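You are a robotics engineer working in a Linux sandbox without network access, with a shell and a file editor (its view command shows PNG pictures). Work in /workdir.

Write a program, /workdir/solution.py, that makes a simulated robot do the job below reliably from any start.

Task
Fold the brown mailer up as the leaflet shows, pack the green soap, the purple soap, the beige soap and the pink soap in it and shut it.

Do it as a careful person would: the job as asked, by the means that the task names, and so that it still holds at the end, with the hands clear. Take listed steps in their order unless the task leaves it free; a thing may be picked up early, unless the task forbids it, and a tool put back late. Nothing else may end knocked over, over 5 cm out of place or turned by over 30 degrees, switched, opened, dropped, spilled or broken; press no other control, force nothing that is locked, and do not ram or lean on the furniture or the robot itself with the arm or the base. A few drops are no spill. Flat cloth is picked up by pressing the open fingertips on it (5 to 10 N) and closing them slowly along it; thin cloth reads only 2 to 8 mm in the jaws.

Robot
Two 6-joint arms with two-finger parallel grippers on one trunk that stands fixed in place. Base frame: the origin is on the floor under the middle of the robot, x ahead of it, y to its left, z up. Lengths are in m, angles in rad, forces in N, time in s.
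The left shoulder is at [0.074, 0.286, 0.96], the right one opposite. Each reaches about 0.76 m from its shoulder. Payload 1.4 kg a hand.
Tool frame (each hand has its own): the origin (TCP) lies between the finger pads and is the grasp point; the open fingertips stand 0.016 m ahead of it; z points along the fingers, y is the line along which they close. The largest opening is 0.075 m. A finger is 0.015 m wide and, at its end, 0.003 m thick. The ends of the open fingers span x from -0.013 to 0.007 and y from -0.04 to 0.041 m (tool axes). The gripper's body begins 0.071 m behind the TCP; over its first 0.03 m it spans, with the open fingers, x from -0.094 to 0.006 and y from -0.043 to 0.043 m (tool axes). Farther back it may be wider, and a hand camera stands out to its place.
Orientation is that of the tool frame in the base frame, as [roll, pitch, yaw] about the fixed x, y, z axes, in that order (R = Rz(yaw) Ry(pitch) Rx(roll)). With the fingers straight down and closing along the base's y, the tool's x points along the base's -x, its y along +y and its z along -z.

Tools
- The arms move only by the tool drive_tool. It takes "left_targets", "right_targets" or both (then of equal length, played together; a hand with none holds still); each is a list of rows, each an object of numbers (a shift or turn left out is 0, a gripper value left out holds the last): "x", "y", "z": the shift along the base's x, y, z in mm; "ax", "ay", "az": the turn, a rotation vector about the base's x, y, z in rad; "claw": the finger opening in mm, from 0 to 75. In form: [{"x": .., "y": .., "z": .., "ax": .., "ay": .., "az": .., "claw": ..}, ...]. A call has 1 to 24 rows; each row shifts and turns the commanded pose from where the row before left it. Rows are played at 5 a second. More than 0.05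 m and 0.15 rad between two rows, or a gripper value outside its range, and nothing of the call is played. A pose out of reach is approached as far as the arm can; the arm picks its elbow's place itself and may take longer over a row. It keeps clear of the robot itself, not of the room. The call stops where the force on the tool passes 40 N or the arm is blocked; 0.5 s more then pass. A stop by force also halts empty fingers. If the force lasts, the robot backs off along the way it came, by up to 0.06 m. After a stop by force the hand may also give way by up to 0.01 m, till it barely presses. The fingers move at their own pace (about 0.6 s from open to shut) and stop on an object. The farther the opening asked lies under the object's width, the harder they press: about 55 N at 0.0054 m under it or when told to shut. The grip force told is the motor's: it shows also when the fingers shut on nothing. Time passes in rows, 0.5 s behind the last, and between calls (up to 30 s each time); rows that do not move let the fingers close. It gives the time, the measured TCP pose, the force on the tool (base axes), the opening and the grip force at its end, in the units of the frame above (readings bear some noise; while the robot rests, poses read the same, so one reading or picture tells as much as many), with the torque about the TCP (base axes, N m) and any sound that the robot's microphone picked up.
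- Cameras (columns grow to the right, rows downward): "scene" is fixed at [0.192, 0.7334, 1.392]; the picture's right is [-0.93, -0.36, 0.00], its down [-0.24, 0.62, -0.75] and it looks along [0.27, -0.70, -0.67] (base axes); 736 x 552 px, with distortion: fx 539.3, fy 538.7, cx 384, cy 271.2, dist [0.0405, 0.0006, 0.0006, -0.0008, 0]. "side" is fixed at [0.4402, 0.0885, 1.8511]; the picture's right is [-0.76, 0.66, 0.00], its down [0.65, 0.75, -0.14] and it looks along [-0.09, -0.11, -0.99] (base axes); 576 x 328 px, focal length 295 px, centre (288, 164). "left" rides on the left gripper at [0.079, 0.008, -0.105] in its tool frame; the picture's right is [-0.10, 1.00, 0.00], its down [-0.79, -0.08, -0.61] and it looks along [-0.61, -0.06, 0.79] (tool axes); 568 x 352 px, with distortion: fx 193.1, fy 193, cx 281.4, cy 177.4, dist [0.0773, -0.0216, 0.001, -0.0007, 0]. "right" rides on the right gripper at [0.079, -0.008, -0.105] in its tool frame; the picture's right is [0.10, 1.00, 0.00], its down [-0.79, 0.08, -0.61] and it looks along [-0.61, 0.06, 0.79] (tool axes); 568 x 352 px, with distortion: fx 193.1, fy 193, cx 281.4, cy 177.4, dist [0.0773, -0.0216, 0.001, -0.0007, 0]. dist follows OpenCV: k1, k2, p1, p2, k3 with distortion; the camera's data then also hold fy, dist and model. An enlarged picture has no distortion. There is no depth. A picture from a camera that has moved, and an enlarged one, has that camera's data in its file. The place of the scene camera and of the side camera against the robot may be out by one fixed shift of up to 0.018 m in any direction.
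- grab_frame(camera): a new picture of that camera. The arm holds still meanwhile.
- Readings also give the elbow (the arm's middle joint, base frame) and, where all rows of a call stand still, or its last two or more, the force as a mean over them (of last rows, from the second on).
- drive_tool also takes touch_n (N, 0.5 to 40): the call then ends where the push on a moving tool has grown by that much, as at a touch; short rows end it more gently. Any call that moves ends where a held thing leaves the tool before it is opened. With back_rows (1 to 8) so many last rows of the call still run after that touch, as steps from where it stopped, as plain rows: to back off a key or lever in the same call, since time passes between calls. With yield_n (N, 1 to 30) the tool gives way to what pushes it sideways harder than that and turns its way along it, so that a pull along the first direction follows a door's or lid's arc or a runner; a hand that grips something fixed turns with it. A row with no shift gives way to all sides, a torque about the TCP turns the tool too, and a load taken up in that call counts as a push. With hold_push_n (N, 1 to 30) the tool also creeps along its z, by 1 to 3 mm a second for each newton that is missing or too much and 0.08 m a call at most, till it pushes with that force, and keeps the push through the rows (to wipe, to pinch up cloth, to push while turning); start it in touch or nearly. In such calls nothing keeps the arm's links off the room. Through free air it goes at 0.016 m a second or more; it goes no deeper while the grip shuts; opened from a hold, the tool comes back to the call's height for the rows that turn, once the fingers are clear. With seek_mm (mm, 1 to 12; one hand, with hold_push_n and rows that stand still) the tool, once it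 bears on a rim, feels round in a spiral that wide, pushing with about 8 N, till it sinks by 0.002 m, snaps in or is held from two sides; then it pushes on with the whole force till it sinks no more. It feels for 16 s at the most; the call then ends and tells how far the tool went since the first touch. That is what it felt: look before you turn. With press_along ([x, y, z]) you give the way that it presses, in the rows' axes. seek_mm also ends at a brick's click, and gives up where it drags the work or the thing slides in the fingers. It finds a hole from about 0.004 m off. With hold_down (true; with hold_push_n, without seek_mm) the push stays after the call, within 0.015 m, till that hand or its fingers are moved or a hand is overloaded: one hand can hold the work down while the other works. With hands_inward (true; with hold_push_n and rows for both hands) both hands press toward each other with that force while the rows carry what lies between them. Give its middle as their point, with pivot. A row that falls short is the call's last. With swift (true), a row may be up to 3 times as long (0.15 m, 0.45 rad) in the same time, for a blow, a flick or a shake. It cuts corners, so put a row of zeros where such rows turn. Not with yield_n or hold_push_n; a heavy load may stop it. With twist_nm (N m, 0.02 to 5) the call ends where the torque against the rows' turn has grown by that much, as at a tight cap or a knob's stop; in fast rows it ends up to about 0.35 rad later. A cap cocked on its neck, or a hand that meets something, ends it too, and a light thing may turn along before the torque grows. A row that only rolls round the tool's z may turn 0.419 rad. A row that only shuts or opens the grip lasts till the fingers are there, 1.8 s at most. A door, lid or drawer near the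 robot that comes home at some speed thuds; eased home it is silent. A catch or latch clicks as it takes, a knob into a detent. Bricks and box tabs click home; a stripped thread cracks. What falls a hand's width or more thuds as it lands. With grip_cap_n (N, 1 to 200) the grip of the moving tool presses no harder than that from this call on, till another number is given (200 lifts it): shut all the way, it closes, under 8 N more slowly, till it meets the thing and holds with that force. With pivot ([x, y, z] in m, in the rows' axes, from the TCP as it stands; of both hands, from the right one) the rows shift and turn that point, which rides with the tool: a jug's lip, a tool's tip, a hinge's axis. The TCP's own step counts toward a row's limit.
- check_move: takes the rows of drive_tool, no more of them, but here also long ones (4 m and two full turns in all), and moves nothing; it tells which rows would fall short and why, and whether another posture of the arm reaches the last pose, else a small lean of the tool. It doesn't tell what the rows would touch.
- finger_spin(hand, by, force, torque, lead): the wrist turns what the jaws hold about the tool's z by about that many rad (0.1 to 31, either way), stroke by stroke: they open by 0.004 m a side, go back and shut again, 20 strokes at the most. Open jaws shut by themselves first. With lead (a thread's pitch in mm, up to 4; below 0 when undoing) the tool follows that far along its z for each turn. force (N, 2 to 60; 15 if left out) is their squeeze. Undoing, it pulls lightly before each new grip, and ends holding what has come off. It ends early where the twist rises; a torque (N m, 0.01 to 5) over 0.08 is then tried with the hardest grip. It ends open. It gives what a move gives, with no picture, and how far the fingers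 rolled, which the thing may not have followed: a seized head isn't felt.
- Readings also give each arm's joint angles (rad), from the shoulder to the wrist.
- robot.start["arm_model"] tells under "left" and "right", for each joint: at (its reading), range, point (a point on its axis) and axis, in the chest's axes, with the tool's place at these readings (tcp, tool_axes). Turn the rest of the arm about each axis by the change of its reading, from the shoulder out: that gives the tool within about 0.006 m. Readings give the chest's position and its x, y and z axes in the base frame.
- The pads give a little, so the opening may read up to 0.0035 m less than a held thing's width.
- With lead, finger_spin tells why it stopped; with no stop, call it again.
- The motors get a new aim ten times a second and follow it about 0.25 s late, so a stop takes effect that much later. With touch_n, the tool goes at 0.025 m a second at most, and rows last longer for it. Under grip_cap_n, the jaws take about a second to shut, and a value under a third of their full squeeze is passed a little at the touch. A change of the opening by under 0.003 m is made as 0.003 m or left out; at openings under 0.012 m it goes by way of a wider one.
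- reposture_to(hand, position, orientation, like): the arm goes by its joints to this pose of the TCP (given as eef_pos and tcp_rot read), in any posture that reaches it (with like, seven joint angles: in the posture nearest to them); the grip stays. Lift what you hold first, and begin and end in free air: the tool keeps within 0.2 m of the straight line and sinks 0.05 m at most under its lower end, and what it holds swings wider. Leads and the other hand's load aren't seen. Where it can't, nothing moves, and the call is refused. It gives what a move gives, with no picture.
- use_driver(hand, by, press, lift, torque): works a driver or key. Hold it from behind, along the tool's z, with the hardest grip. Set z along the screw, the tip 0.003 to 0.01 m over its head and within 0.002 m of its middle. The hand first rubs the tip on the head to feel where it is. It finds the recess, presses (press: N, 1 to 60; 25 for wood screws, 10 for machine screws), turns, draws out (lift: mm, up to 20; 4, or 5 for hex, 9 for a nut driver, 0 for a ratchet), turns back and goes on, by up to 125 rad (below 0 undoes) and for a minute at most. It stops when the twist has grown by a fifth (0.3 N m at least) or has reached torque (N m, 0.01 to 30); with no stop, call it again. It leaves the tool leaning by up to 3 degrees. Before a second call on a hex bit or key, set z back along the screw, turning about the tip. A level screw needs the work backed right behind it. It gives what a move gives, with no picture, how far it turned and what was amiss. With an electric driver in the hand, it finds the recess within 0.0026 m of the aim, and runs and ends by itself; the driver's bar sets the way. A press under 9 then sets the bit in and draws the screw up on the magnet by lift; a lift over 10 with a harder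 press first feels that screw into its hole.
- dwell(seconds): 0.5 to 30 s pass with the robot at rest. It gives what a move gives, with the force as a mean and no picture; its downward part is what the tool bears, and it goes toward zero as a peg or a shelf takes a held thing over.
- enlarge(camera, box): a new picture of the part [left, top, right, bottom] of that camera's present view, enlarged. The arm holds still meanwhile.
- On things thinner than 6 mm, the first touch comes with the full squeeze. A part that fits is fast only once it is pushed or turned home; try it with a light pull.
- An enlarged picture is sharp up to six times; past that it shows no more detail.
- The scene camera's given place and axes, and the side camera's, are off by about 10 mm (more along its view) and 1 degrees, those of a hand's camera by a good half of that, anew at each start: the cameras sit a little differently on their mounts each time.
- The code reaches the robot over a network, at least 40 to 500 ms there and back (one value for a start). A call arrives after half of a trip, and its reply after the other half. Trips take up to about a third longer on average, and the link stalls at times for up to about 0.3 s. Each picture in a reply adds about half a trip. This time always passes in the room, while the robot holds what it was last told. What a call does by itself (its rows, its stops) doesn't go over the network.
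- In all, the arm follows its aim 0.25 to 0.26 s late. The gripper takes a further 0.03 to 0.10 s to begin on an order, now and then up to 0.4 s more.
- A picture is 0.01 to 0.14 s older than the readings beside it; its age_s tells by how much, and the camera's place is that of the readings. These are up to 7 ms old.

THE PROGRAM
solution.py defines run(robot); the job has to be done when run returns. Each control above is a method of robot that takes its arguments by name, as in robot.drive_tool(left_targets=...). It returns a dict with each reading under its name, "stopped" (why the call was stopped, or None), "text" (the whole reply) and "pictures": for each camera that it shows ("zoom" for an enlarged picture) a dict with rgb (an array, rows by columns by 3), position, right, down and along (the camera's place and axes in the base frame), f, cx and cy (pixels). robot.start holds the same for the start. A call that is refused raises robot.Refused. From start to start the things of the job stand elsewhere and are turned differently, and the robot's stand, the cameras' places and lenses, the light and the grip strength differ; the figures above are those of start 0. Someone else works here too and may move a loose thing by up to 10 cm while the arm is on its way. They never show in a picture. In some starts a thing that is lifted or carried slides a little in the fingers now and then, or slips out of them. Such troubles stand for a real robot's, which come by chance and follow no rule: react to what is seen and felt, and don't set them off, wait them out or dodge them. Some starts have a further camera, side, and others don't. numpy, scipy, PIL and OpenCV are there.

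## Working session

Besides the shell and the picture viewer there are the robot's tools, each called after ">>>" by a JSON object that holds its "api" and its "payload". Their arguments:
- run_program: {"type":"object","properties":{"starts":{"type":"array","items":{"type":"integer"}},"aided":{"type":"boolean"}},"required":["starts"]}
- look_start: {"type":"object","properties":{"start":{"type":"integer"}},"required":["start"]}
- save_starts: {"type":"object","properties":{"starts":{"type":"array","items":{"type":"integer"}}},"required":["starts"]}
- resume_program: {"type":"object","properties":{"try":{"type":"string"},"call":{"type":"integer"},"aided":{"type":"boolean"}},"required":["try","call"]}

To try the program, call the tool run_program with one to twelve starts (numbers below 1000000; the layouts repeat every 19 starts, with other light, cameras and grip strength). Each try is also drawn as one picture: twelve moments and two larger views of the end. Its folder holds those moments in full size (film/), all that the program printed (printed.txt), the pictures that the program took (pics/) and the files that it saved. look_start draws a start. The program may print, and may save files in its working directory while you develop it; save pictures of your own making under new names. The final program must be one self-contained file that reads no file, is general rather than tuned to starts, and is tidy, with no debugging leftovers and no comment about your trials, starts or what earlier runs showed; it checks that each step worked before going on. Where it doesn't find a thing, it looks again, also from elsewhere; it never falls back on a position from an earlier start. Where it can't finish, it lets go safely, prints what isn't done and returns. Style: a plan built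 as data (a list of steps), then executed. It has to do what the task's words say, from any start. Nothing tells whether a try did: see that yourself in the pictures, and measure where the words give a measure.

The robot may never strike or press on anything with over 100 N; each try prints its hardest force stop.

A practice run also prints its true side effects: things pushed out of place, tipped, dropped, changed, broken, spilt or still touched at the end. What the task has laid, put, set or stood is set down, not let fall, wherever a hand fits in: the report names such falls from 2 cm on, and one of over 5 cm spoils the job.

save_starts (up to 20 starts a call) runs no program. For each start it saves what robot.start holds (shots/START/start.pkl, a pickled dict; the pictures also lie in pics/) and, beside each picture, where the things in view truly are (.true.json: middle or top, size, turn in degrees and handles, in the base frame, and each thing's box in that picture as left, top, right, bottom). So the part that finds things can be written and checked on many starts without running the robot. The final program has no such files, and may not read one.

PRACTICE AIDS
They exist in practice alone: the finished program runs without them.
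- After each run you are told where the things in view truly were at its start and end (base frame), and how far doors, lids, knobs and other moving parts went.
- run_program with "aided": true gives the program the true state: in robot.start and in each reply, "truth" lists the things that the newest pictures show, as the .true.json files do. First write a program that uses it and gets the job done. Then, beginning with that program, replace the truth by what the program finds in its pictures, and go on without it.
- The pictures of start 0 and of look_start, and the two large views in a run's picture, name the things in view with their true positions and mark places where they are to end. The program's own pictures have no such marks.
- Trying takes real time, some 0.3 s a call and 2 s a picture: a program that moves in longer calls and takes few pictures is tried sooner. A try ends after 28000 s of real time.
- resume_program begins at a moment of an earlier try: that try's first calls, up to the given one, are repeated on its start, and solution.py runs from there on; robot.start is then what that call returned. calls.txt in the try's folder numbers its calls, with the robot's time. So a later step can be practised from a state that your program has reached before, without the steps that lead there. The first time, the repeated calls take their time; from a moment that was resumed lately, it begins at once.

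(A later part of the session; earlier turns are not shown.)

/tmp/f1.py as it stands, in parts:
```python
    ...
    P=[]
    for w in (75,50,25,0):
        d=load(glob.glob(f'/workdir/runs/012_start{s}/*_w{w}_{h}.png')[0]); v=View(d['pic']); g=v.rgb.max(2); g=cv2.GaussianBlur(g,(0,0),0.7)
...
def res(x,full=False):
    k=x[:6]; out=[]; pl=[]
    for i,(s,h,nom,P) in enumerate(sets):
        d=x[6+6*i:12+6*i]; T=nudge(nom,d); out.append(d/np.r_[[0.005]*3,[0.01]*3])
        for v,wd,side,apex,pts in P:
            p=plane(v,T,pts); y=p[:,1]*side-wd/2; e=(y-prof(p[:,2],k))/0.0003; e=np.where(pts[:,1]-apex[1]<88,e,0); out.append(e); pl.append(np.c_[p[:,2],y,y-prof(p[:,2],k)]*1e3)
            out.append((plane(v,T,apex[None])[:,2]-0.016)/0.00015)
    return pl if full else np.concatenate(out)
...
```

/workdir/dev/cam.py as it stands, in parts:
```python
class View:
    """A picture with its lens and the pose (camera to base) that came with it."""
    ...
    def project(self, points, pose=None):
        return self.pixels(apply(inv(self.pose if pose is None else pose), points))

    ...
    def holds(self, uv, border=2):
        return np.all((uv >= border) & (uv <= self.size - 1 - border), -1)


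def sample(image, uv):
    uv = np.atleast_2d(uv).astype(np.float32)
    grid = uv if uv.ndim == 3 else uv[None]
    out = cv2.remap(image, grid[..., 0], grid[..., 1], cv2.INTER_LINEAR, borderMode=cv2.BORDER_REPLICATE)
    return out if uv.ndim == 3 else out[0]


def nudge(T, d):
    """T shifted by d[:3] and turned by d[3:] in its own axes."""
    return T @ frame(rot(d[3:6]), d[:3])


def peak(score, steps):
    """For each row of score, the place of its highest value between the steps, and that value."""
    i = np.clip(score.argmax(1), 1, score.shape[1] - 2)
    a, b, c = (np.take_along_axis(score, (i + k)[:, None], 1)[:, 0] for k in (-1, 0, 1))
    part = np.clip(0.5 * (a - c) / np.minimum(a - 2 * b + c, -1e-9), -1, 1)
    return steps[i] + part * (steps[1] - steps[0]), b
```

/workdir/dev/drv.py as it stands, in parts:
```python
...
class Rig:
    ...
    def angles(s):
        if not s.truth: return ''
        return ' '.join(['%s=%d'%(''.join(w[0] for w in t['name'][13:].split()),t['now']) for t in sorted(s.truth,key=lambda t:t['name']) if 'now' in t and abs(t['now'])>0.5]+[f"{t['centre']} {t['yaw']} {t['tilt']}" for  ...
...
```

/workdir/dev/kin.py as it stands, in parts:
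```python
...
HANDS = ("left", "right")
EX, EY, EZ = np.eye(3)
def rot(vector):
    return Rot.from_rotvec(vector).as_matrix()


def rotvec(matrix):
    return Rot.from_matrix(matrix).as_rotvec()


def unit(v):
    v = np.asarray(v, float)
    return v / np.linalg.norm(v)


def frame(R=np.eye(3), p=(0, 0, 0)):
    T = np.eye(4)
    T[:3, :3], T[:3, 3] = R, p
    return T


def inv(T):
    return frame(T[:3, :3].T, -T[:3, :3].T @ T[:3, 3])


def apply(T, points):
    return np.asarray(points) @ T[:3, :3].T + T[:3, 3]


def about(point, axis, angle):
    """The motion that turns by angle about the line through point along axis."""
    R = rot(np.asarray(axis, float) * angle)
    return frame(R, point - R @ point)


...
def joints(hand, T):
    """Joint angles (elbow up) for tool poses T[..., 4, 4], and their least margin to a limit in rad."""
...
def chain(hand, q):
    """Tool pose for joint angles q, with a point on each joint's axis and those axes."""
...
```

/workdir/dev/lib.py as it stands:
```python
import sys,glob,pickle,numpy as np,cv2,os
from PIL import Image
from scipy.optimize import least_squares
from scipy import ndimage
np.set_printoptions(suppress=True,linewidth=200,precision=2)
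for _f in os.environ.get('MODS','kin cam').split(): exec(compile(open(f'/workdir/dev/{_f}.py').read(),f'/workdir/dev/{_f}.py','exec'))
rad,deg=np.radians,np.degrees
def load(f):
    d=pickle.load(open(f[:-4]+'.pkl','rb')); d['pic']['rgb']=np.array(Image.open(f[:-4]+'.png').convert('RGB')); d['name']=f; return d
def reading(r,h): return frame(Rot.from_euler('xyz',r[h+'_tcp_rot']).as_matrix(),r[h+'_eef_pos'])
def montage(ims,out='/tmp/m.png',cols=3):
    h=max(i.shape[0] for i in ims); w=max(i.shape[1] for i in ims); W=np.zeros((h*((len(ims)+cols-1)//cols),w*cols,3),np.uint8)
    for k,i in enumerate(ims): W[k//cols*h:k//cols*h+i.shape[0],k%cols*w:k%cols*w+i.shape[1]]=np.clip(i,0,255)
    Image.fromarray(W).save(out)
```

View /tmp/n.png

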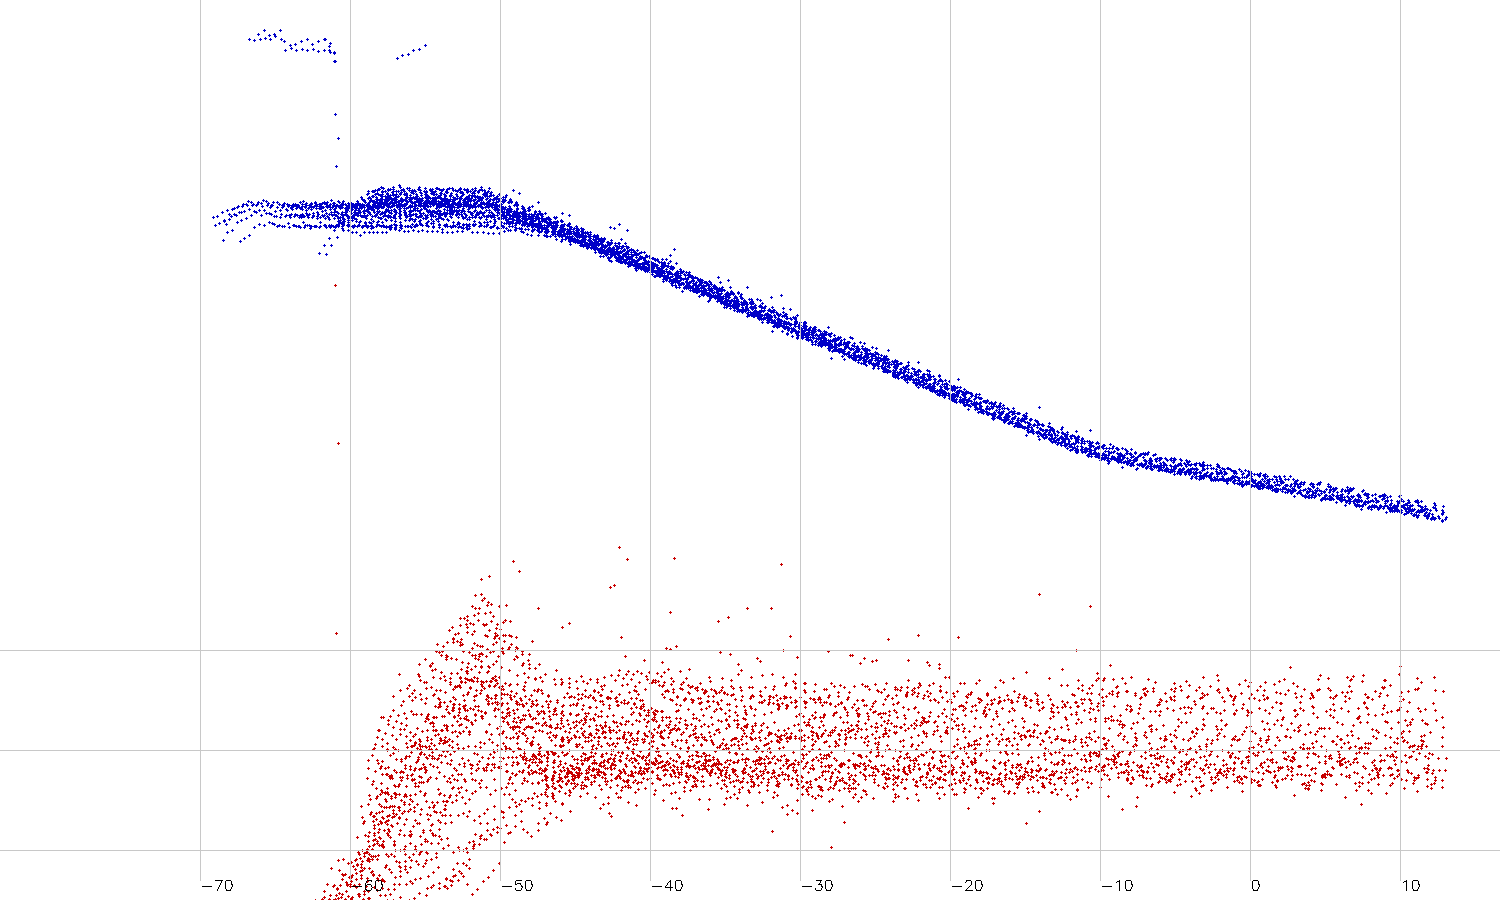

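```bash
cd /workdir && cat > dev/blank.py <<'E'


MM = 0.001
TABLE = 0.74
HALF_CARD = 1 * MM
SIDES = {"right": 1, "left": -1}
ENDS = {"back": 1, "front": -1}


def mirrored(half):
    """A panel's outline from its half at x > 0."""
    return half + [(-x, y) for x, y in half[::-1]]


def cut_panels():
    """The flat blank in mm, x to its right, y to its lid: name -> (parent, crease point, outward way, outline)."""
    arc = np.linspace(0, np.pi / 2, 6)
    notch = [(11 * np.cos(a), -108.3 + 11 * np.sin(a)) for a in arc[:-1]]
    corner = [(49.8 + 23 * np.cos(a), 241.6 + 23 * np.sin(a)) for a in arc]
    panels = {
        "base": (None, None, None, mirrored([(87.1, -56.2), (87.1, 56.2)])),
        "front wall": ("base", (0, -56.2), (0, -1), mirrored([(84, -56.2), (84, -108.3)] + notch)),
        "back wall": ("base", (0, 56.2), (0, 1), mirrored([(84, 56.2), (84, 108.3)])),
        "lid": ("back wall", (0, 108.3), (0, 1), mirrored([(76.8, 108.3), (76.8, 217.6)])),
        "tuck flap": ("lid", (0, 217.6), (0, 1), mirrored([(72.8, 217.6)] + corner)),
    }
    ear = [(84, 58.8), (132, 58.8), (136, 62.8), (136, 90.8), (112, 104.8), (84, 106.3)]
    wing = [(76.8, 110.8), (84, 112.3), (91, 115.7), (98, 122.1), (105.8, 131.5), (113.7, 144.4), (120.7, 157.3),
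            (120.7, 196.8), (76.8, 212.1)]
    inner = [(145.5, 53.6), (195.3, 50.5), (195.3, 40.5), (197.7, 38.5), (197.7, 21), (195.3, 19)]
    for side, s in SIDES.items():
        def add(name, parent, half, both=False, end=1):
            points = half + [(x, -y) for x, y in half[::-1]] if both else half
            panels[f"{side} {name}"] = (parent, (s * half[0][0], 0), (s, 0), [(s * x, end * y) for x, y in points])
        for end, e in ENDS.items():
            add(f"{end} ear", f"{end} wall", ear, end=e)
        add("outer wall", "base", [(87.1, 57), (139.5, 57)], True)
        add("wall top", f"{side} outer wall", [(139.5, 54), (145.5, 53.6)], True)
        add("inner wall", f"{side} wall top", inner, True)
        add("wing", "lid", wing)
    return panels


class Blank:
    """The blank's shape: its panels and creases, and points along the panels' rims."""

    def __init__(self):
        panels = cut_panels()
        self.names = list(panels)
        self.index = {name: i for i, name in enumerate(self.names)}
        self.parent = [self.index.get(p[0]) for p in panels.values()]
        self.crease = np.array([[*(p[1] or (0, 0)), 0] for p in panels.values()]) * MM
        self.outward = np.array([[*(p[2] or (1, 0)), 0] for p in panels.values()], float)
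        self.axis = np.cross(self.outward, EZ)
        self.outline = [np.array([[x, y, 0] for x, y in p[3]]) * MM for p in panels.values()]
        self.map = np.full((1200, 1200), -1, np.int16)
        for i, outline in enumerate(self.outline):
            cv2.fillPoly(self.map, [np.round((outline[:, :2] * 2000 + 600) * 16).astype(np.int32)], i, shift=4)
        points, normals, owners = [], [], []
        for i, outline in enumerate(self.outline):
            after = np.roll(outline, -1, 0)
            turn = np.sign(np.cross(outline, after)[:, 2].sum())
            for a, b in zip(outline, after):
                count = int(np.linalg.norm(b - a) / (4 * MM) + 0.3)
                for t in (np.arange(count) + 0.5) / max(count, 1):
                    points.append(a + t * (b - a))
                    normals.append(np.cross(unit(b - a), EZ) * turn)
                    owners.append(i)
        self.points, self.normals, self.owner = np.array(points), np.array(normals), np.array(owners)
        self.beyond = self.panel_at(self.points + self.normals * 0.9 * MM)

    def panel_at(self, flat):
        cell = np.clip(np.round(flat[..., :2] * 2000 + 600), 0, 1199).astype(int)
        return self.map[cell[..., 1], cell[..., 0]]

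    def frames(self, pose, angles):
        """For each panel, the motion from the flat drawing to its place."""
        out = [pose]
        for i in range(1, len(self.names)):
            out.append(out[self.parent[i]] @ about(self.crease[i], self.axis[i], angles[i]))
        return np.array(out)

    def hits(self, frames, eye, points):
        """For each panel and each ray from eye through a point: how far it goes to meet the panel (1: the point)."""
        R, p = frames[:, :3, :3], frames[:, :3, 3]
        start = np.einsum("ki,kij->kj", eye - p, R)[:, None]
        ways = (points - eye) @ R
        far = -start[..., 2] / np.where(np.abs(ways[..., 2]) < 1e-9, 1e-9, ways[..., 2])
        met = self.panel_at(start + far[..., None] * ways) == np.arange(len(frames))[:, None]
        return np.where(met & (far > 0), far, np.inf)


BLANK = Blank()
E
cat > /tmp/f2.py <<'E'
import sys,os; sys.path.insert(0,'/workdir/dev'); os.environ['MODS']='kin cam blank'
from lib import *
mounts=pickle.load(open('/tmp/mounts.pkl','rb'))
cut=BLANK.beyond<0
def fit(v,C,M,draw=False):
    P=apply(M,BLANK.points[cut]+[0,0,HALF_CARD]); N=BLANK.normals[cut]@M[:3,:3].T
    ch=v.rgb[...,0]-v.rgb[...,2]; br=v.rgb.max(2); C0=C
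    # drop samples in narrow slits
    wide=np.all([BLANK.panel_at(BLANK.points[cut]+BLANK.normals[cut]*k*MM)<0 for k in (2,4,7)],0); P=P[wide]; N=N[wide]
    for reach,sig in ((36,3),(24,2.5),(16,2),(10,1.5),(6,1),(4,1),(3,0.8),(3,0.8)):
        g=cv2.GaussianBlur(ch,(0,0),sig)
        uv=v.project(P,C); t=v.project(P+np.cross(EZ,N)*MM,C)-uv; n=np.c_[t[:,1],-t[:,0]]; n/=np.linalg.norm(n,axis=1,keepdims=True)+1e-9
        n*=np.sign(np.sum(n*(v.project(P+N*MM,C)-uv),1))[:,None]
        ok=v.holds(uv,3); st=np.arange(-reach,reach+.1,0.5 if reach<8 else 1)
        grid=uv[ok,None]+st[:,None]*n[ok,None]; pr=sample(g,grid); sc=-np.gradient(pr,st,axis=1)*sig
        dark=sample(cv2.dilate((cv2.morphologyEx((br<60).astype(np.uint8),cv2.MORPH_OPEN,np.ones((5,5))).astype(np.float32)),np.ones((7,7))),grid)>0.1
        sc=np.where(dark|~v.holds(grid,2),0,sc)
        o,b=peak(sc*(1-0.5*(st/reach)**2),st); good=b>2.5
        tg=(uv[ok]+o[:,None]*n[ok])[good]; nn=n[ok][good]; Pg=P[ok][good]
        f=lambda d:np.r_[np.sum((v.project(Pg,nudge(C,d))-tg)*nn,1)/(reach/8),(nudge(C,d)[:3,3]-C0[:3,3])/0.01,rotvec(C0[:3,:3].T@nudge(C,d)[:3,:3])/0.05]
        r=least_squares(f,np.zeros(6),loss='cauchy',x_scale=0.01,max_nfev=12); C=nudge(C,r.x)
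    e=np.sum((v.project(Pg,C)-tg)*nn,1); cov=np.linalg.inv(r.jac.T@r.jac)
    im=None
    if draw:
        im=v.rgb.astype(np.uint8).copy()
        for p in v.project(P,C0): cv2.circle(im,tuple(np.round(p).astype(int)),1,(255,0,0),-1)
        for p in v.project(P,C): cv2.circle(im,tuple(np.round(p).astype(int)),1,(0,0,255),-1)
    return C,e,cov,im,(Pg,tg,nn),ok.sum()
out=[];ims=[]
for s in (2,11,16):
  for h in HANDS:
    for f in sorted(glob.glob(f'/workdir/runs/012_start{s}/*_{h}.png')):
        d=load(f); v=View(d['pic']); m=[t for t in d['r']['truth'] if t['name']=='brown mailer']
        if m: M=frame(rot(EZ*rad(m[0]['yaw'])),m[0]['centre'])
        C0=reading(d['r'],h)@mounts[s,h]; C,e,cov,im,obs,n=fit(v,C0,M,True)
        T=C@inv(mounts[s,h]); Tr=reading(d['r'],h); tip=apply(T,[0,0,.016])
        out.append(dict(s=s,h=h,f=f,C=C,M=M,cov=cov,r=d['r'],cmd=d['cmd'][h],obs=obs,inl=np.mean(np.abs(e)<1),n=len(e),nv=n))
        low=apply(T,[[.006,0,.016],[-.005,0,.016]])[:,2].min()
        if s==2: print(os.path.basename(f)[:-4],n,len(e),'%.2f %.2f'%(np.mean(np.abs(e)<1),np.median(np.abs(e))),(tip-apply(Tr,[0,0,.016]))*1e3,deg(rotvec(T[:3,:3]@Tr[:3,:3].T)),'z %.1f'%(low*1e3-742),np.sqrt(np.diag(cov))[:3]*1e3)
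        ims.append(im)
pickle.dump(out,open('/tmp/fits.pkl','wb')); montage(ims[4:13],cols=3)
E
time python3 /tmp/f2.py
```

```text
001_w75_left 219 176 0.99 0.12 [-5.21 -3.18  4.24] [-1.1  -1.26 -2.07] z 84.8 [0.63 0.31 0.14]
002_w50_left 218 182 0.99 0.13 [-5.33 -3.39  4.1 ] [-1.09 -1.33 -1.9 ] z 85.6 [0.53 0.29 0.13]
003_w25_left 216 186 0.99 0.14 [-5.48 -3.71  3.92] [-0.97 -1.32 -1.95] z 86.0 [0.58 0.32 0.13]
004_w0_left 217 184 0.99 0.12 [-4.98 -3.47  4.24] [-1.16 -1.21 -2.01] z 86.0 [0.5  0.31 0.12]
005_free_left 311 184 1.00 0.13 [ 2.01 -1.69  0.41] [-1.76 -2.67 -1.42] z 58.3 [0.2  0.24 0.06]
006_free_left 207 192 0.99 0.10 [-4.77 -1.02  6.  ] [-0.33 -2.52 -1.92] z 99.7 [0.4  0.29 0.12]
007_free_left 236 210 0.99 0.09 [-6.64 -3.76  3.89] [-0.73 -0.82 -1.94] z 95.3 [0.33 0.41 0.2 ]
008_free_left 207 178 0.96 0.10 [-0.86  3.37  2.92] [-0.44 -3.34 -1.08] z 91.8 [0.47 0.23 0.29]
009_free_left 235 194 0.99 0.10 [-4.61 -4.71  4.86] [-0.88 -1.1  -1.56] z 79.4 [0.36 0.2  0.11]
010_free_left 253 225 1.00 0.11 [0.76 0.19 2.49] [-1.87 -2.78 -1.02] z 85.4 [0.18 0.27 0.1 ]
011_free_left 203 108 0.99 0.12 [-6.34 -0.62  8.19] [-0.24 -1.61 -1.58] z 70.1 [0.57 0.56 0.26]
012_free_left 189 157 0.99 0.13 [-8.45 -1.71  5.68] [-0.26 -1.32 -2.19] z 47.2 [0.2  0.34 0.19]
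013_free_left 267 236 0.99 0.10 [-1.71 -1.39  5.16] [-1.64 -1.97 -1.31] z 61.6 [0.21 0.2  0.13]
014_free_left 227 167 0.96 0.10 [-3.08 -3.89  4.49] [-0.65 -1.33 -1.98] z 58.1 [0.18 0.27 0.2 ]
015_free_left 167 106 1.00 0.10 [0.07 2.82 2.32] [-1.74 -2.5  -1.37] z 63.1 [0.42 0.31 0.23]
016_free_left 168 135 1.00 0.09 [-1.64 -8.32  0.34] [-1.78 -1.07 -1.18] z 45.9 [0.47 0.36 0.19]
017_free_left 189 86 1.00 0.12 [-3.56 -3.85  1.3 ] [-0.99  0.07 -1.04] z 78.2 [1.86 1.25 0.43]
018_free_left 227 151 0.99 0.09 [-3.92 -2.63  2.7 ] [-0.93 -0.7  -1.46] z 24.8 [0.28 0.15 0.15]
019_press3_left 228 144 0.98 0.09 [-4.48 -3.24  3.46] [-1.01 -0.74 -1.69] z 3.4 [0.25 0.14 0.16]
020_press10_left 228 144 0.98 0.11 [-3.71 -3.8   3.95] [-0.87 -0.89 -1.75] z 3.2 [0.25 0.14 0.16]
021_press20_left 228 144 0.99 0.10 [-1.17 -5.37  5.81] [-0.97 -1.46 -1.8 ] z 3.1 [0.25 0.15 0.16]
022_press3_left 228 142 0.98 0.10 [-5.32 -3.78  3.28] [-0.93 -0.52 -1.77] z 3.4 [0.24 0.15 0.17]
023_free_left 247 154 0.99 0.13 [-2.7  -4.46  4.53] [-1.33 -1.54 -1.73] z 28.0 [0.16 0.15 0.07]
024_press3_left 224 125 0.97 0.11 [-2.27 -4.59  5.41] [-1.42 -1.59 -1.69] z 4.3 [0.14 0.14 0.08]
025_press10_left 220 121 0.98 0.10 [-2.81 -4.52  5.74] [-1.75 -1.5  -1.74] z 4.1 [0.13 0.12 0.08]
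026_press20_left 219 120 0.98 0.09 [-2.63 -5.16  6.33] [-1.93 -1.44 -1.75] z 3.9 [0.14 0.13 0.09]
027_press3_left 225 126 0.98 0.13 [-2.66 -4.03  4.9 ] [-1.41 -1.58 -1.94] z 4.6 [0.14 0.18 0.09]
028_free_left 300 221 1.00 0.14 [-1.51 -2.05  4.57] [-1.   -1.52 -2.11] z 27.8 [0.14 0.13 0.06]
029_press3_left 299 207 0.99 0.13 [-0.98 -2.06  5.13] [-1.12 -1.62 -2.05] z 3.9 [0.13 0.12 0.07]
030_press10_left 299 210 0.98 0.12 [-1.14 -2.24  5.25] [-1.26 -1.59 -2.03] z 3.9 [0.12 0.12 0.06]
031_press20_left 299 209 0.99 0.11 [-0.22 -2.35  5.64] [-1.23 -1.77 -2.  ] z 3.9 [0.12 0.11 0.06]
032_press3_left 299 207 0.99 0.11 [-1.08 -2.5   4.83] [-1.35 -1.36 -2.13] z 3.9 [0.12 0.12 0.06]
033_w75_right 213 188 0.99 0.13 [-4.71 -8.69 -1.37] [-2.78  1.62  0.7 ] z 81.8 [0.25 0.57 0.27]
034_w50_right 211 185 0.98 0.13 [-4.63 -8.5  -0.91] [-2.8   1.79  0.6 ] z 82.9 [0.24 0.56 0.29]
035_w25_right 212 180 0.96 0.13 [-4.19 -9.04 -0.36] [-2.86  1.88  0.43] z 79.2 [0.24 0.57 0.32]
036_w0_right 212 181 0.99 0.13 [-4.26 -8.23 -1.27] [-2.72  1.59  0.48] z 79.8 [0.24 0.47 0.29]
037_free_right 223 150 0.98 0.11 [-0.15 -8.84  2.67] [-2.66  1.49  0.15] z 88.4 [0.23 0.52 0.32]
038_free_right 263 194 0.97 0.11 [  3.81 -16.09  -1.72] [-2.97  0.98  0.31] z 34.6 [0.13 0.13 0.08]
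039_free_right 167 156 0.99 0.16 [-0.14 -9.65 -2.57] [-2.39  1.71  0.46] z 40.2 [0.2  0.45 0.18]
040_free_right 257 217 0.97 0.14 [  1.3  -16.28  -4.92] [-3.14  1.18  0.18] z 62.5 [0.19 0.19 0.11]
041_free_right 376 276 0.99 0.12 [-0.64 -9.62  0.19] [-2.59  1.45  0.58] z 69.8 [0.18 0.19 0.08]
042_free_right 160 160 0.99 0.16 [-0.96 -8.9  -4.4 ] [-2.08  2.02  0.3 ] z 23.6 [0.18 0.34 0.08]
043_free_right 374 292 0.99 0.11 [  0.65 -11.35   0.45] [-2.64  0.95  0.28] z 87.7 [0.15 0.21 0.11]
044_free_right 176 165 1.00 0.08 [  1.62 -17.44 -11.1 ] [-3.71  0.82  0.33] z 54.7 [0.57 0.6  0.27]
045_free_right 274 193 1.00 0.10 [ -2.41 -10.02  -6.41] [-2.71  1.7   0.39] z 32.6 [0.19 0.11 0.08]
046_free_right 212 181 0.99 0.12 [ 1.71 -9.49 -1.3 ] [-2.55  1.28  0.3 ] z 59.6 [0.25 0.18 0.11]
047_free_right 195 163 0.99 0.14 [-4.59 -9.38 -4.23] [-2.82  1.86  0.49] z 26.6 [0.34 0.15 0.12]
048_free_right 206 167 0.99 0.14 [ 1.34 -5.17 -0.01] [-1.79  1.57  0.7 ] z 55.0 [0.19 0.17 0.08]
049_free_right 323 306 0.99 0.12 [ -3.62 -10.21 -10.  ] [-2.61  1.83  0.33] z 57.2 [0.15 0.12 0.15]
050_free_right 246 203 0.99 0.09 [  2.42 -17.96  -7.85] [-3.57  0.6   0.22] z 19.1 [0.23 0.15 0.15]
051_press3_right 247 184 0.98 0.10 [  2.65 -17.59  -5.6 ] [-3.31  0.66  0.36] z 3.0 [0.2  0.14 0.15]
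052_press10_right 247 183 0.99 0.10 [  4.51 -17.13  -3.88] [-3.05  0.4   0.22] z 2.9 [0.2  0.13 0.15]
053_press20_right 247 183 0.99 0.10 [  7.54 -12.     3.34] [-2.1  -0.46  0.25] z 2.8 [0.2  0.14 0.15]
054_press3_right 247 183 0.99 0.10 [ -0.07 -14.97  -5.92] [-3.32  0.78  0.59] z 3.1 [0.22 0.15 0.16]
055_free_right 252 192 0.99 0.10 [ -0.07 -14.64  -5.83] [-3.4   1.05  0.23] z 22.6 [0.27 0.12 0.05]
056_press3_right 257 190 0.99 0.11 [  1.39 -15.76  -3.72] [-3.19  1.01  0.27] z 3.4 [0.26 0.1  0.05]
057_press10_right 257 191 0.99 0.11 [  0.96 -13.41  -1.63] [-2.8   0.94  0.21] z 3.3 [0.25 0.11 0.05]
058_press20_right 256 191 0.99 0.11 [  6.13 -12.9    2.42] [-2.3   0.32 -0.17] z 3.2 [0.26 0.11 0.05]
059_press3_right 257 191 0.99 0.11 [ -1.13 -13.67  -3.28] [-2.97  1.15  0.57] z 3.4 [0.27 0.11 0.05]
060_free_right 233 178 0.96 0.10 [  0.44 -14.45  -5.48] [-3.02  1.23  0.71] z 7.8 [0.11 0.09 0.08]
061_press3_right 231 171 0.98 0.10 [  3.28 -15.77  -2.22] [-2.89  1.1   0.3 ] z 2.9 [0.11 0.09 0.08]
062_press10_right 234 174 0.97 0.11 [  2.67 -13.99  -0.98] [-2.59  1.03  0.47] z 2.7 [0.11 0.09 0.09]
063_press20_right 234 175 0.97 0.10 [  7.27 -13.3    2.84] [-1.93  0.58  0.01] z 2.6 [0.12 0.1  0.09]
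064_press3_right 234 177 0.96 0.13 [  2.84 -15.92  -2.48] [-2.71  1.36  0.22] z 2.8 [0.1  0.09 0.09]
real	0m17.476s
user	0m17.140s
sys	0m0.286s
```

View /tmp/m.png

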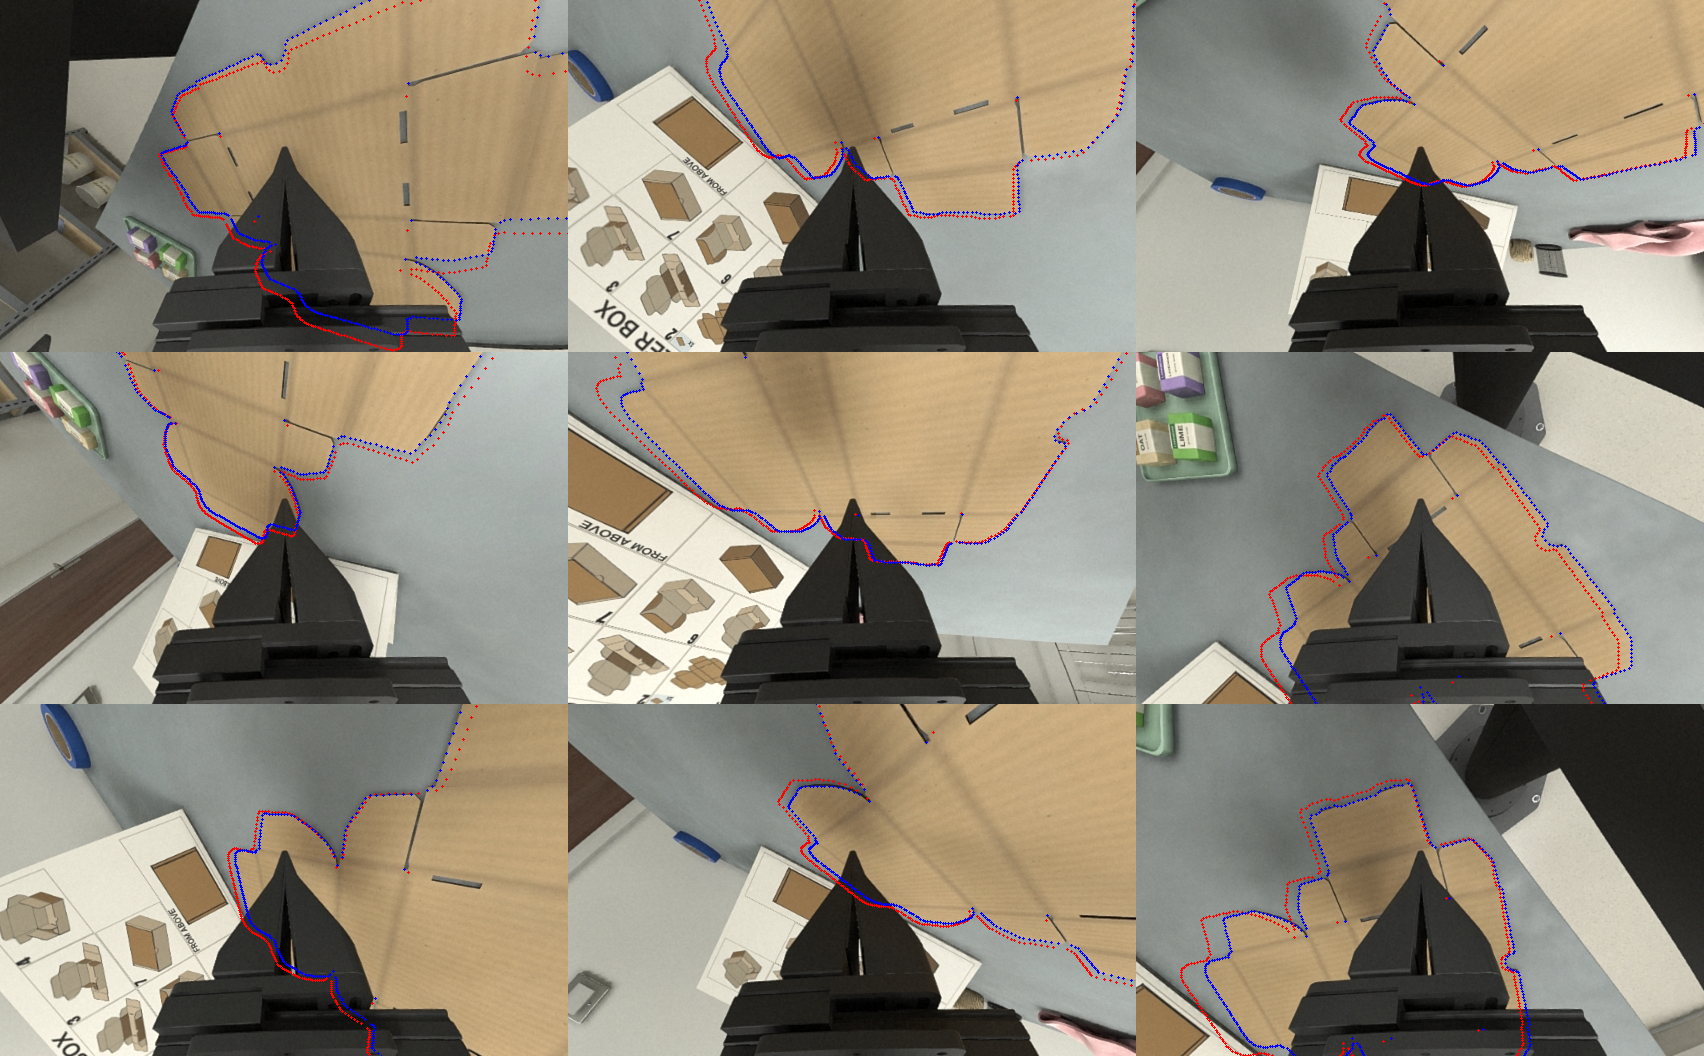

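```bash
cd /workdir && cat >> /tmp/f1.py <<'E'
pl=res(x,True); k=0
for (s,h,nom,P) in sets:
    o=''
    for v,wd,side,apex,pts in P:
        p=pl[k]; k+=1; o+=' w%.1f:%5.2f'%(wd*1e3,np.median(p[p[:,0]>-40,2]))
    print(o)
E
python3 /tmp/f1.py | tail -6
cat > /tmp/f3.py <<'E'
import sys,os; sys.path.insert(0,'/workdir/dev'); os.environ['MODS']='kin cam blank'
from lib import *
mounts=pickle.load(open('/tmp/mounts.pkl','rb')); F=pickle.load(open('/tmp/fits.pkl','rb'))
for o in F:
    if 'press10' in o['f']:
        T=o['C']@inv(mounts[o['s'],o['h']]); n=T[2,:3]; z=apply(T,[.006,0,.016])[2]*1e3-742
        print(o['s'],o['h'][0],'n',n,'z(+x corner) %.2f'%z,'camera h %.1f'%(o['C'][2,3]*1e3-742),o['inl'].round(2),o['n'])
E
python3 /tmp/f3.py
```

```text
 w75.0:-0.17 w75.0:-0.20 w50.0: 0.15 w50.0: 0.15 w25.1: 0.44 w25.1: 0.48 w0.0:-0.23 w0.0:-0.16
 w75.0:-0.15 w75.0:-0.20 w50.0: 0.17 w50.0: 0.14 w25.1: 0.48 w25.1: 0.47 w0.0:-0.22 w0.0:-0.20
 w75.0:-0.20 w75.0:-0.15 w50.1: 0.14 w50.1: 0.15 w24.9: 0.58 w24.9: 0.60 w0.0:-0.20 w0.0:-0.19
 w75.0:-0.11 w75.0:-0.20 w50.1: 0.13 w50.1: 0.09 w24.9: 0.65 w24.9: 0.53 w0.0:-0.17 w0.0:-0.29
 w75.1:-0.23 w75.1:-0.23 w50.0: 0.13 w50.0: 0.13 w25.0: 0.47 w25.0: 0.52 w0.0:-0.35 w0.0:-0.20
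 w75.1:-0.23 w75.1:-0.19 w50.0: 0.16 w50.0: 0.14 w25.0: 0.53 w25.0: 0.46 w0.0:-0.25 w0.0:-0.28
2 l n [-0.3   0.37 -0.88] z(+x corner) 3.21 camera h 80.3 0.98 144
2 l n [ 0.1   0.06 -0.99] z(+x corner) 5.19 camera h 116.0 0.98 121
2 l n [-0.11  0.12 -0.99] z(+x corner) 3.94 camera h 102.3 0.98 210
2 r n [-0.33  0.19 -0.92] z(+x corner) 2.87 camera h 80.6 0.99 183
2 r n [-0.17  0.26 -0.95] z(+x corner) 3.31 camera h 94.7 0.99 191
2 r n [-0.42  0.2  -0.89] z(+x corner) 2.70 camera h 69.9 0.97 174
11 l n [-0.29  0.4  -0.87] z(+x corner) 3.11 camera h 79.0 0.97 152
11 l n [ 0.08  0.09 -0.99] z(+x corner) 4.82 camera h 117.8 0.98 148
11 l n [-0.08  0.11 -0.99] z(+x corner) 3.88 camera h 106.2 0.99 216
11 r n [-0.11  0.02 -0.99] z(+x corner) 3.74 camera h 111.2 0.97 283
11 r n [-0.49 -0.01 -0.87] z(+x corner) 2.92 camera h 66.2 0.99 189
11 r n [-0.63 -0.08 -0.77] z(+x corner) 2.17 camera h 42.1 0.96 250
16 l n [ 0.05 -0.33 -0.94] z(+x corner) 30.49 camera h 140.3 0.71 82
16 l n [-0.03 -0.37 -0.93] z(+x corner) 4.48 camera h 107.5 0.99 177
16 l n [ 0.21 -0.53 -0.82] z(+x corner) 6.78 camera h 112.0 0.99 192
16 r n [-0.4  -0.29 -0.87] z(+x corner) 2.86 camera h 75.7 0.98 231
16 r n [-0.44  0.19 -0.88] z(+x corner) 2.43 camera h 68.6 0.98 284
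16 r n [-0.44 -0.09 -0.89] z(+x corner) 2.68 camera h 73.0 0.99 215
```

```bash
cd /workdir && sed -i 's/for w in (75,50,25,0):/for w in (75,50,25):/; s/pts\[:,1\]-apex\[1\]<88/pts[:,1]-apex[1]<80/' /tmp/f1.py && python3 /tmp/f1.py | tail -13; python3 /tmp/f2.py >/dev/null; python3 /tmp/f3.py
```

```text
[-47.04 -10.97  30.35  22.5    7.45   1.97]
[[-2.09  3.82 17.89  0.06 -0.05 -0.13]
 [-2.98 -3.38  5.91 -0.2  -0.17  0.08]
 [-5.39 -2.09  9.79  0.44 -0.17  0.06]
 [ 3.76 -5.67 -3.63  0.54  0.01  0.17]
 [ 1.24  2.01  1.99 -0.1  -0.06 -0.33]
 [-2.99  2.12 11.39  0.21  0.13  0.38]]
 w75.0: 0.01 w75.0: 0.01 w50.0:-0.02 w50.0:-0.01 w25.1:-0.03 w25.1:-0.03
 w75.0: 0.02 w75.0: 0.02 w50.0: 0.00 w50.0:-0.01 w25.1:-0.00 w25.1:-0.04
 w75.0:-0.00 w75.0: 0.03 w50.1:-0.02 w50.1:-0.04 w24.9: 0.05 w24.9: 0.04
 w75.0: 0.04 w75.0: 0.00 w50.1:-0.05 w50.1:-0.04 w24.9: 0.08 w24.9: 0.04
 w75.1:-0.00 w75.1: 0.02 w50.0: 0.04 w50.0:-0.00 w25.0: 0.00 w25.0:-0.01
 w75.1:-0.01 w75.1:-0.00 w50.0: 0.01 w50.0:-0.02 w25.0:-0.02 w25.0:-0.02
2 l n [-0.3   0.37 -0.88] z(+x corner) 1.03 camera h 80.3 0.97 145
2 l n [ 0.1   0.06 -0.99] z(+x corner) 2.06 camera h 116.0 0.98 121
2 l n [-0.11  0.12 -0.99] z(+x corner) 1.15 camera h 102.3 0.98 210
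2 r n [-0.33  0.19 -0.93] z(+x corner) 0.72 camera h 80.6 0.99 184
2 r n [-0.17  0.26 -0.95] z(+x corner) 0.79 camera h 94.8 0.99 191
2 r n [-0.42  0.2  -0.89] z(+x corner) 0.85 camera h 69.9 0.95 174
11 l n [-0.29  0.4  -0.87] z(+x corner) 0.77 camera h 79.0 0.97 152
11 l n [ 0.08  0.09 -0.99] z(+x corner) 1.36 camera h 117.8 0.99 148
11 l n [-0.08  0.11 -0.99] z(+x corner) 0.73 camera h 106.2 0.99 216
11 r n [-0.11  0.02 -0.99] z(+x corner) 0.60 camera h 111.2 0.97 283
11 r n [-0.49 -0.01 -0.87] z(+x corner) 1.16 camera h 66.3 0.99 189
11 r n [-0.63 -0.08 -0.77] z(+x corner) 1.03 camera h 42.1 0.96 250
16 l n [ 0.03 -0.34 -0.94] z(+x corner) 26.10 camera h 138.2 0.68 79
16 l n [-0.03 -0.37 -0.93] z(+x corner) 1.41 camera h 107.5 0.99 177
16 l n [ 0.21 -0.53 -0.82] z(+x corner) 3.71 camera h 112.1 0.99 192
16 r n [-0.4  -0.29 -0.87] z(+x corner) 0.75 camera h 75.7 0.98 231
16 r n [-0.44  0.19 -0.88] z(+x corner) 0.55 camera h 68.7 0.97 284
16 r n [-0.44 -0.09 -0.89] z(+x corner) 0.64 camera h 73.0 0.99 215
```

```bash
cd /workdir && cat > /tmp/f4.py <<'E'
import sys,os; sys.path.insert(0,'/workdir/dev'); os.environ['MODS']='kin cam blank'
from lib import *
mounts=pickle.load(open('/tmp/mounts.pkl','rb')); F=pickle.load(open('/tmp/fits.pkl','rb'))
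KP=np.array([80,80,80,10,10,10.])
def grav(h,q,m=(1.0,1.0,0.9)):
    T,P,W=chain(h,q); pts=[(P[1]+P[2])/2,(P[2]+P[3])/2,P[3],P[4],apply(T,[-0.035,0,-0.10])]; ms=[1.4,1.0,0.4,0.35,0.8]; first=[2,3,3,4,6]
    return np.array([sum(np.cross(p-P[j],[0,0,-9.81*mm])@W[j] for p,mm,f in zip(pts,ms,first) if j<f) for j in range(6)])
rows=[]
for o in F:
    if o['inl']<0.9: continue
    h=o['h']; T=o['C']@inv(mounts[o['s'],h]); q=joints(h,reading(o['r'],h))[0]; dq=joints(h,T)[0]-q
    rows.append((o['s'],h,os.path.basename(o['f'])[:11],q,dq,grav(h,q),(joints(h,o['cmd'])[0]-q)*KP))
pickle.dump(rows,open('/tmp/rows.pkl','wb'))
im=np.full((6*165,6*320,3),255,np.uint8)
for a,(s,h) in enumerate([(s,h) for s in (2,11,16) for h in HANDS]):
    for j in range(6):
        R=[r for r in rows if r[:2]==(s,h)]; sc=[25,14,16,40,50,120][j]; x0=[160,90,110,160,160,160][j]
        cv2.rectangle(im,(j*320,a*165),(j*320+319,a*165+164),(0,0,0)); cv2.line(im,(j*320+x0,a*165),(j*320+x0,a*165+164),(200,200,200)); mid=np.median([deg(r[4][j]) for r in R])
        cv2.putText(im,f'{s}{h[0]} J{j+1} {mid:.2f}',(j*320+3,a*165+14),0,0.45,(0,0,0))
        for k in (-1,0,1): cv2.line(im,(j*320,a*165+82+k*50),(j*320+319,a*165+82+k*50),(220,220,220))
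        for r in R:
            p='press' in r[2]; t=r[5][j]-(r[6][j] if p else 0)
            cv2.circle(im,(int(j*320+x0+t*sc),int(a*165+82-(deg(r[4][j])-mid)*50)),2,(255,0,0) if p else (0,0,255),-1)
Image.fromarray(im).save('/tmp/n.png')
E
python3 /tmp/f4.py
```

```text
(no output)
```

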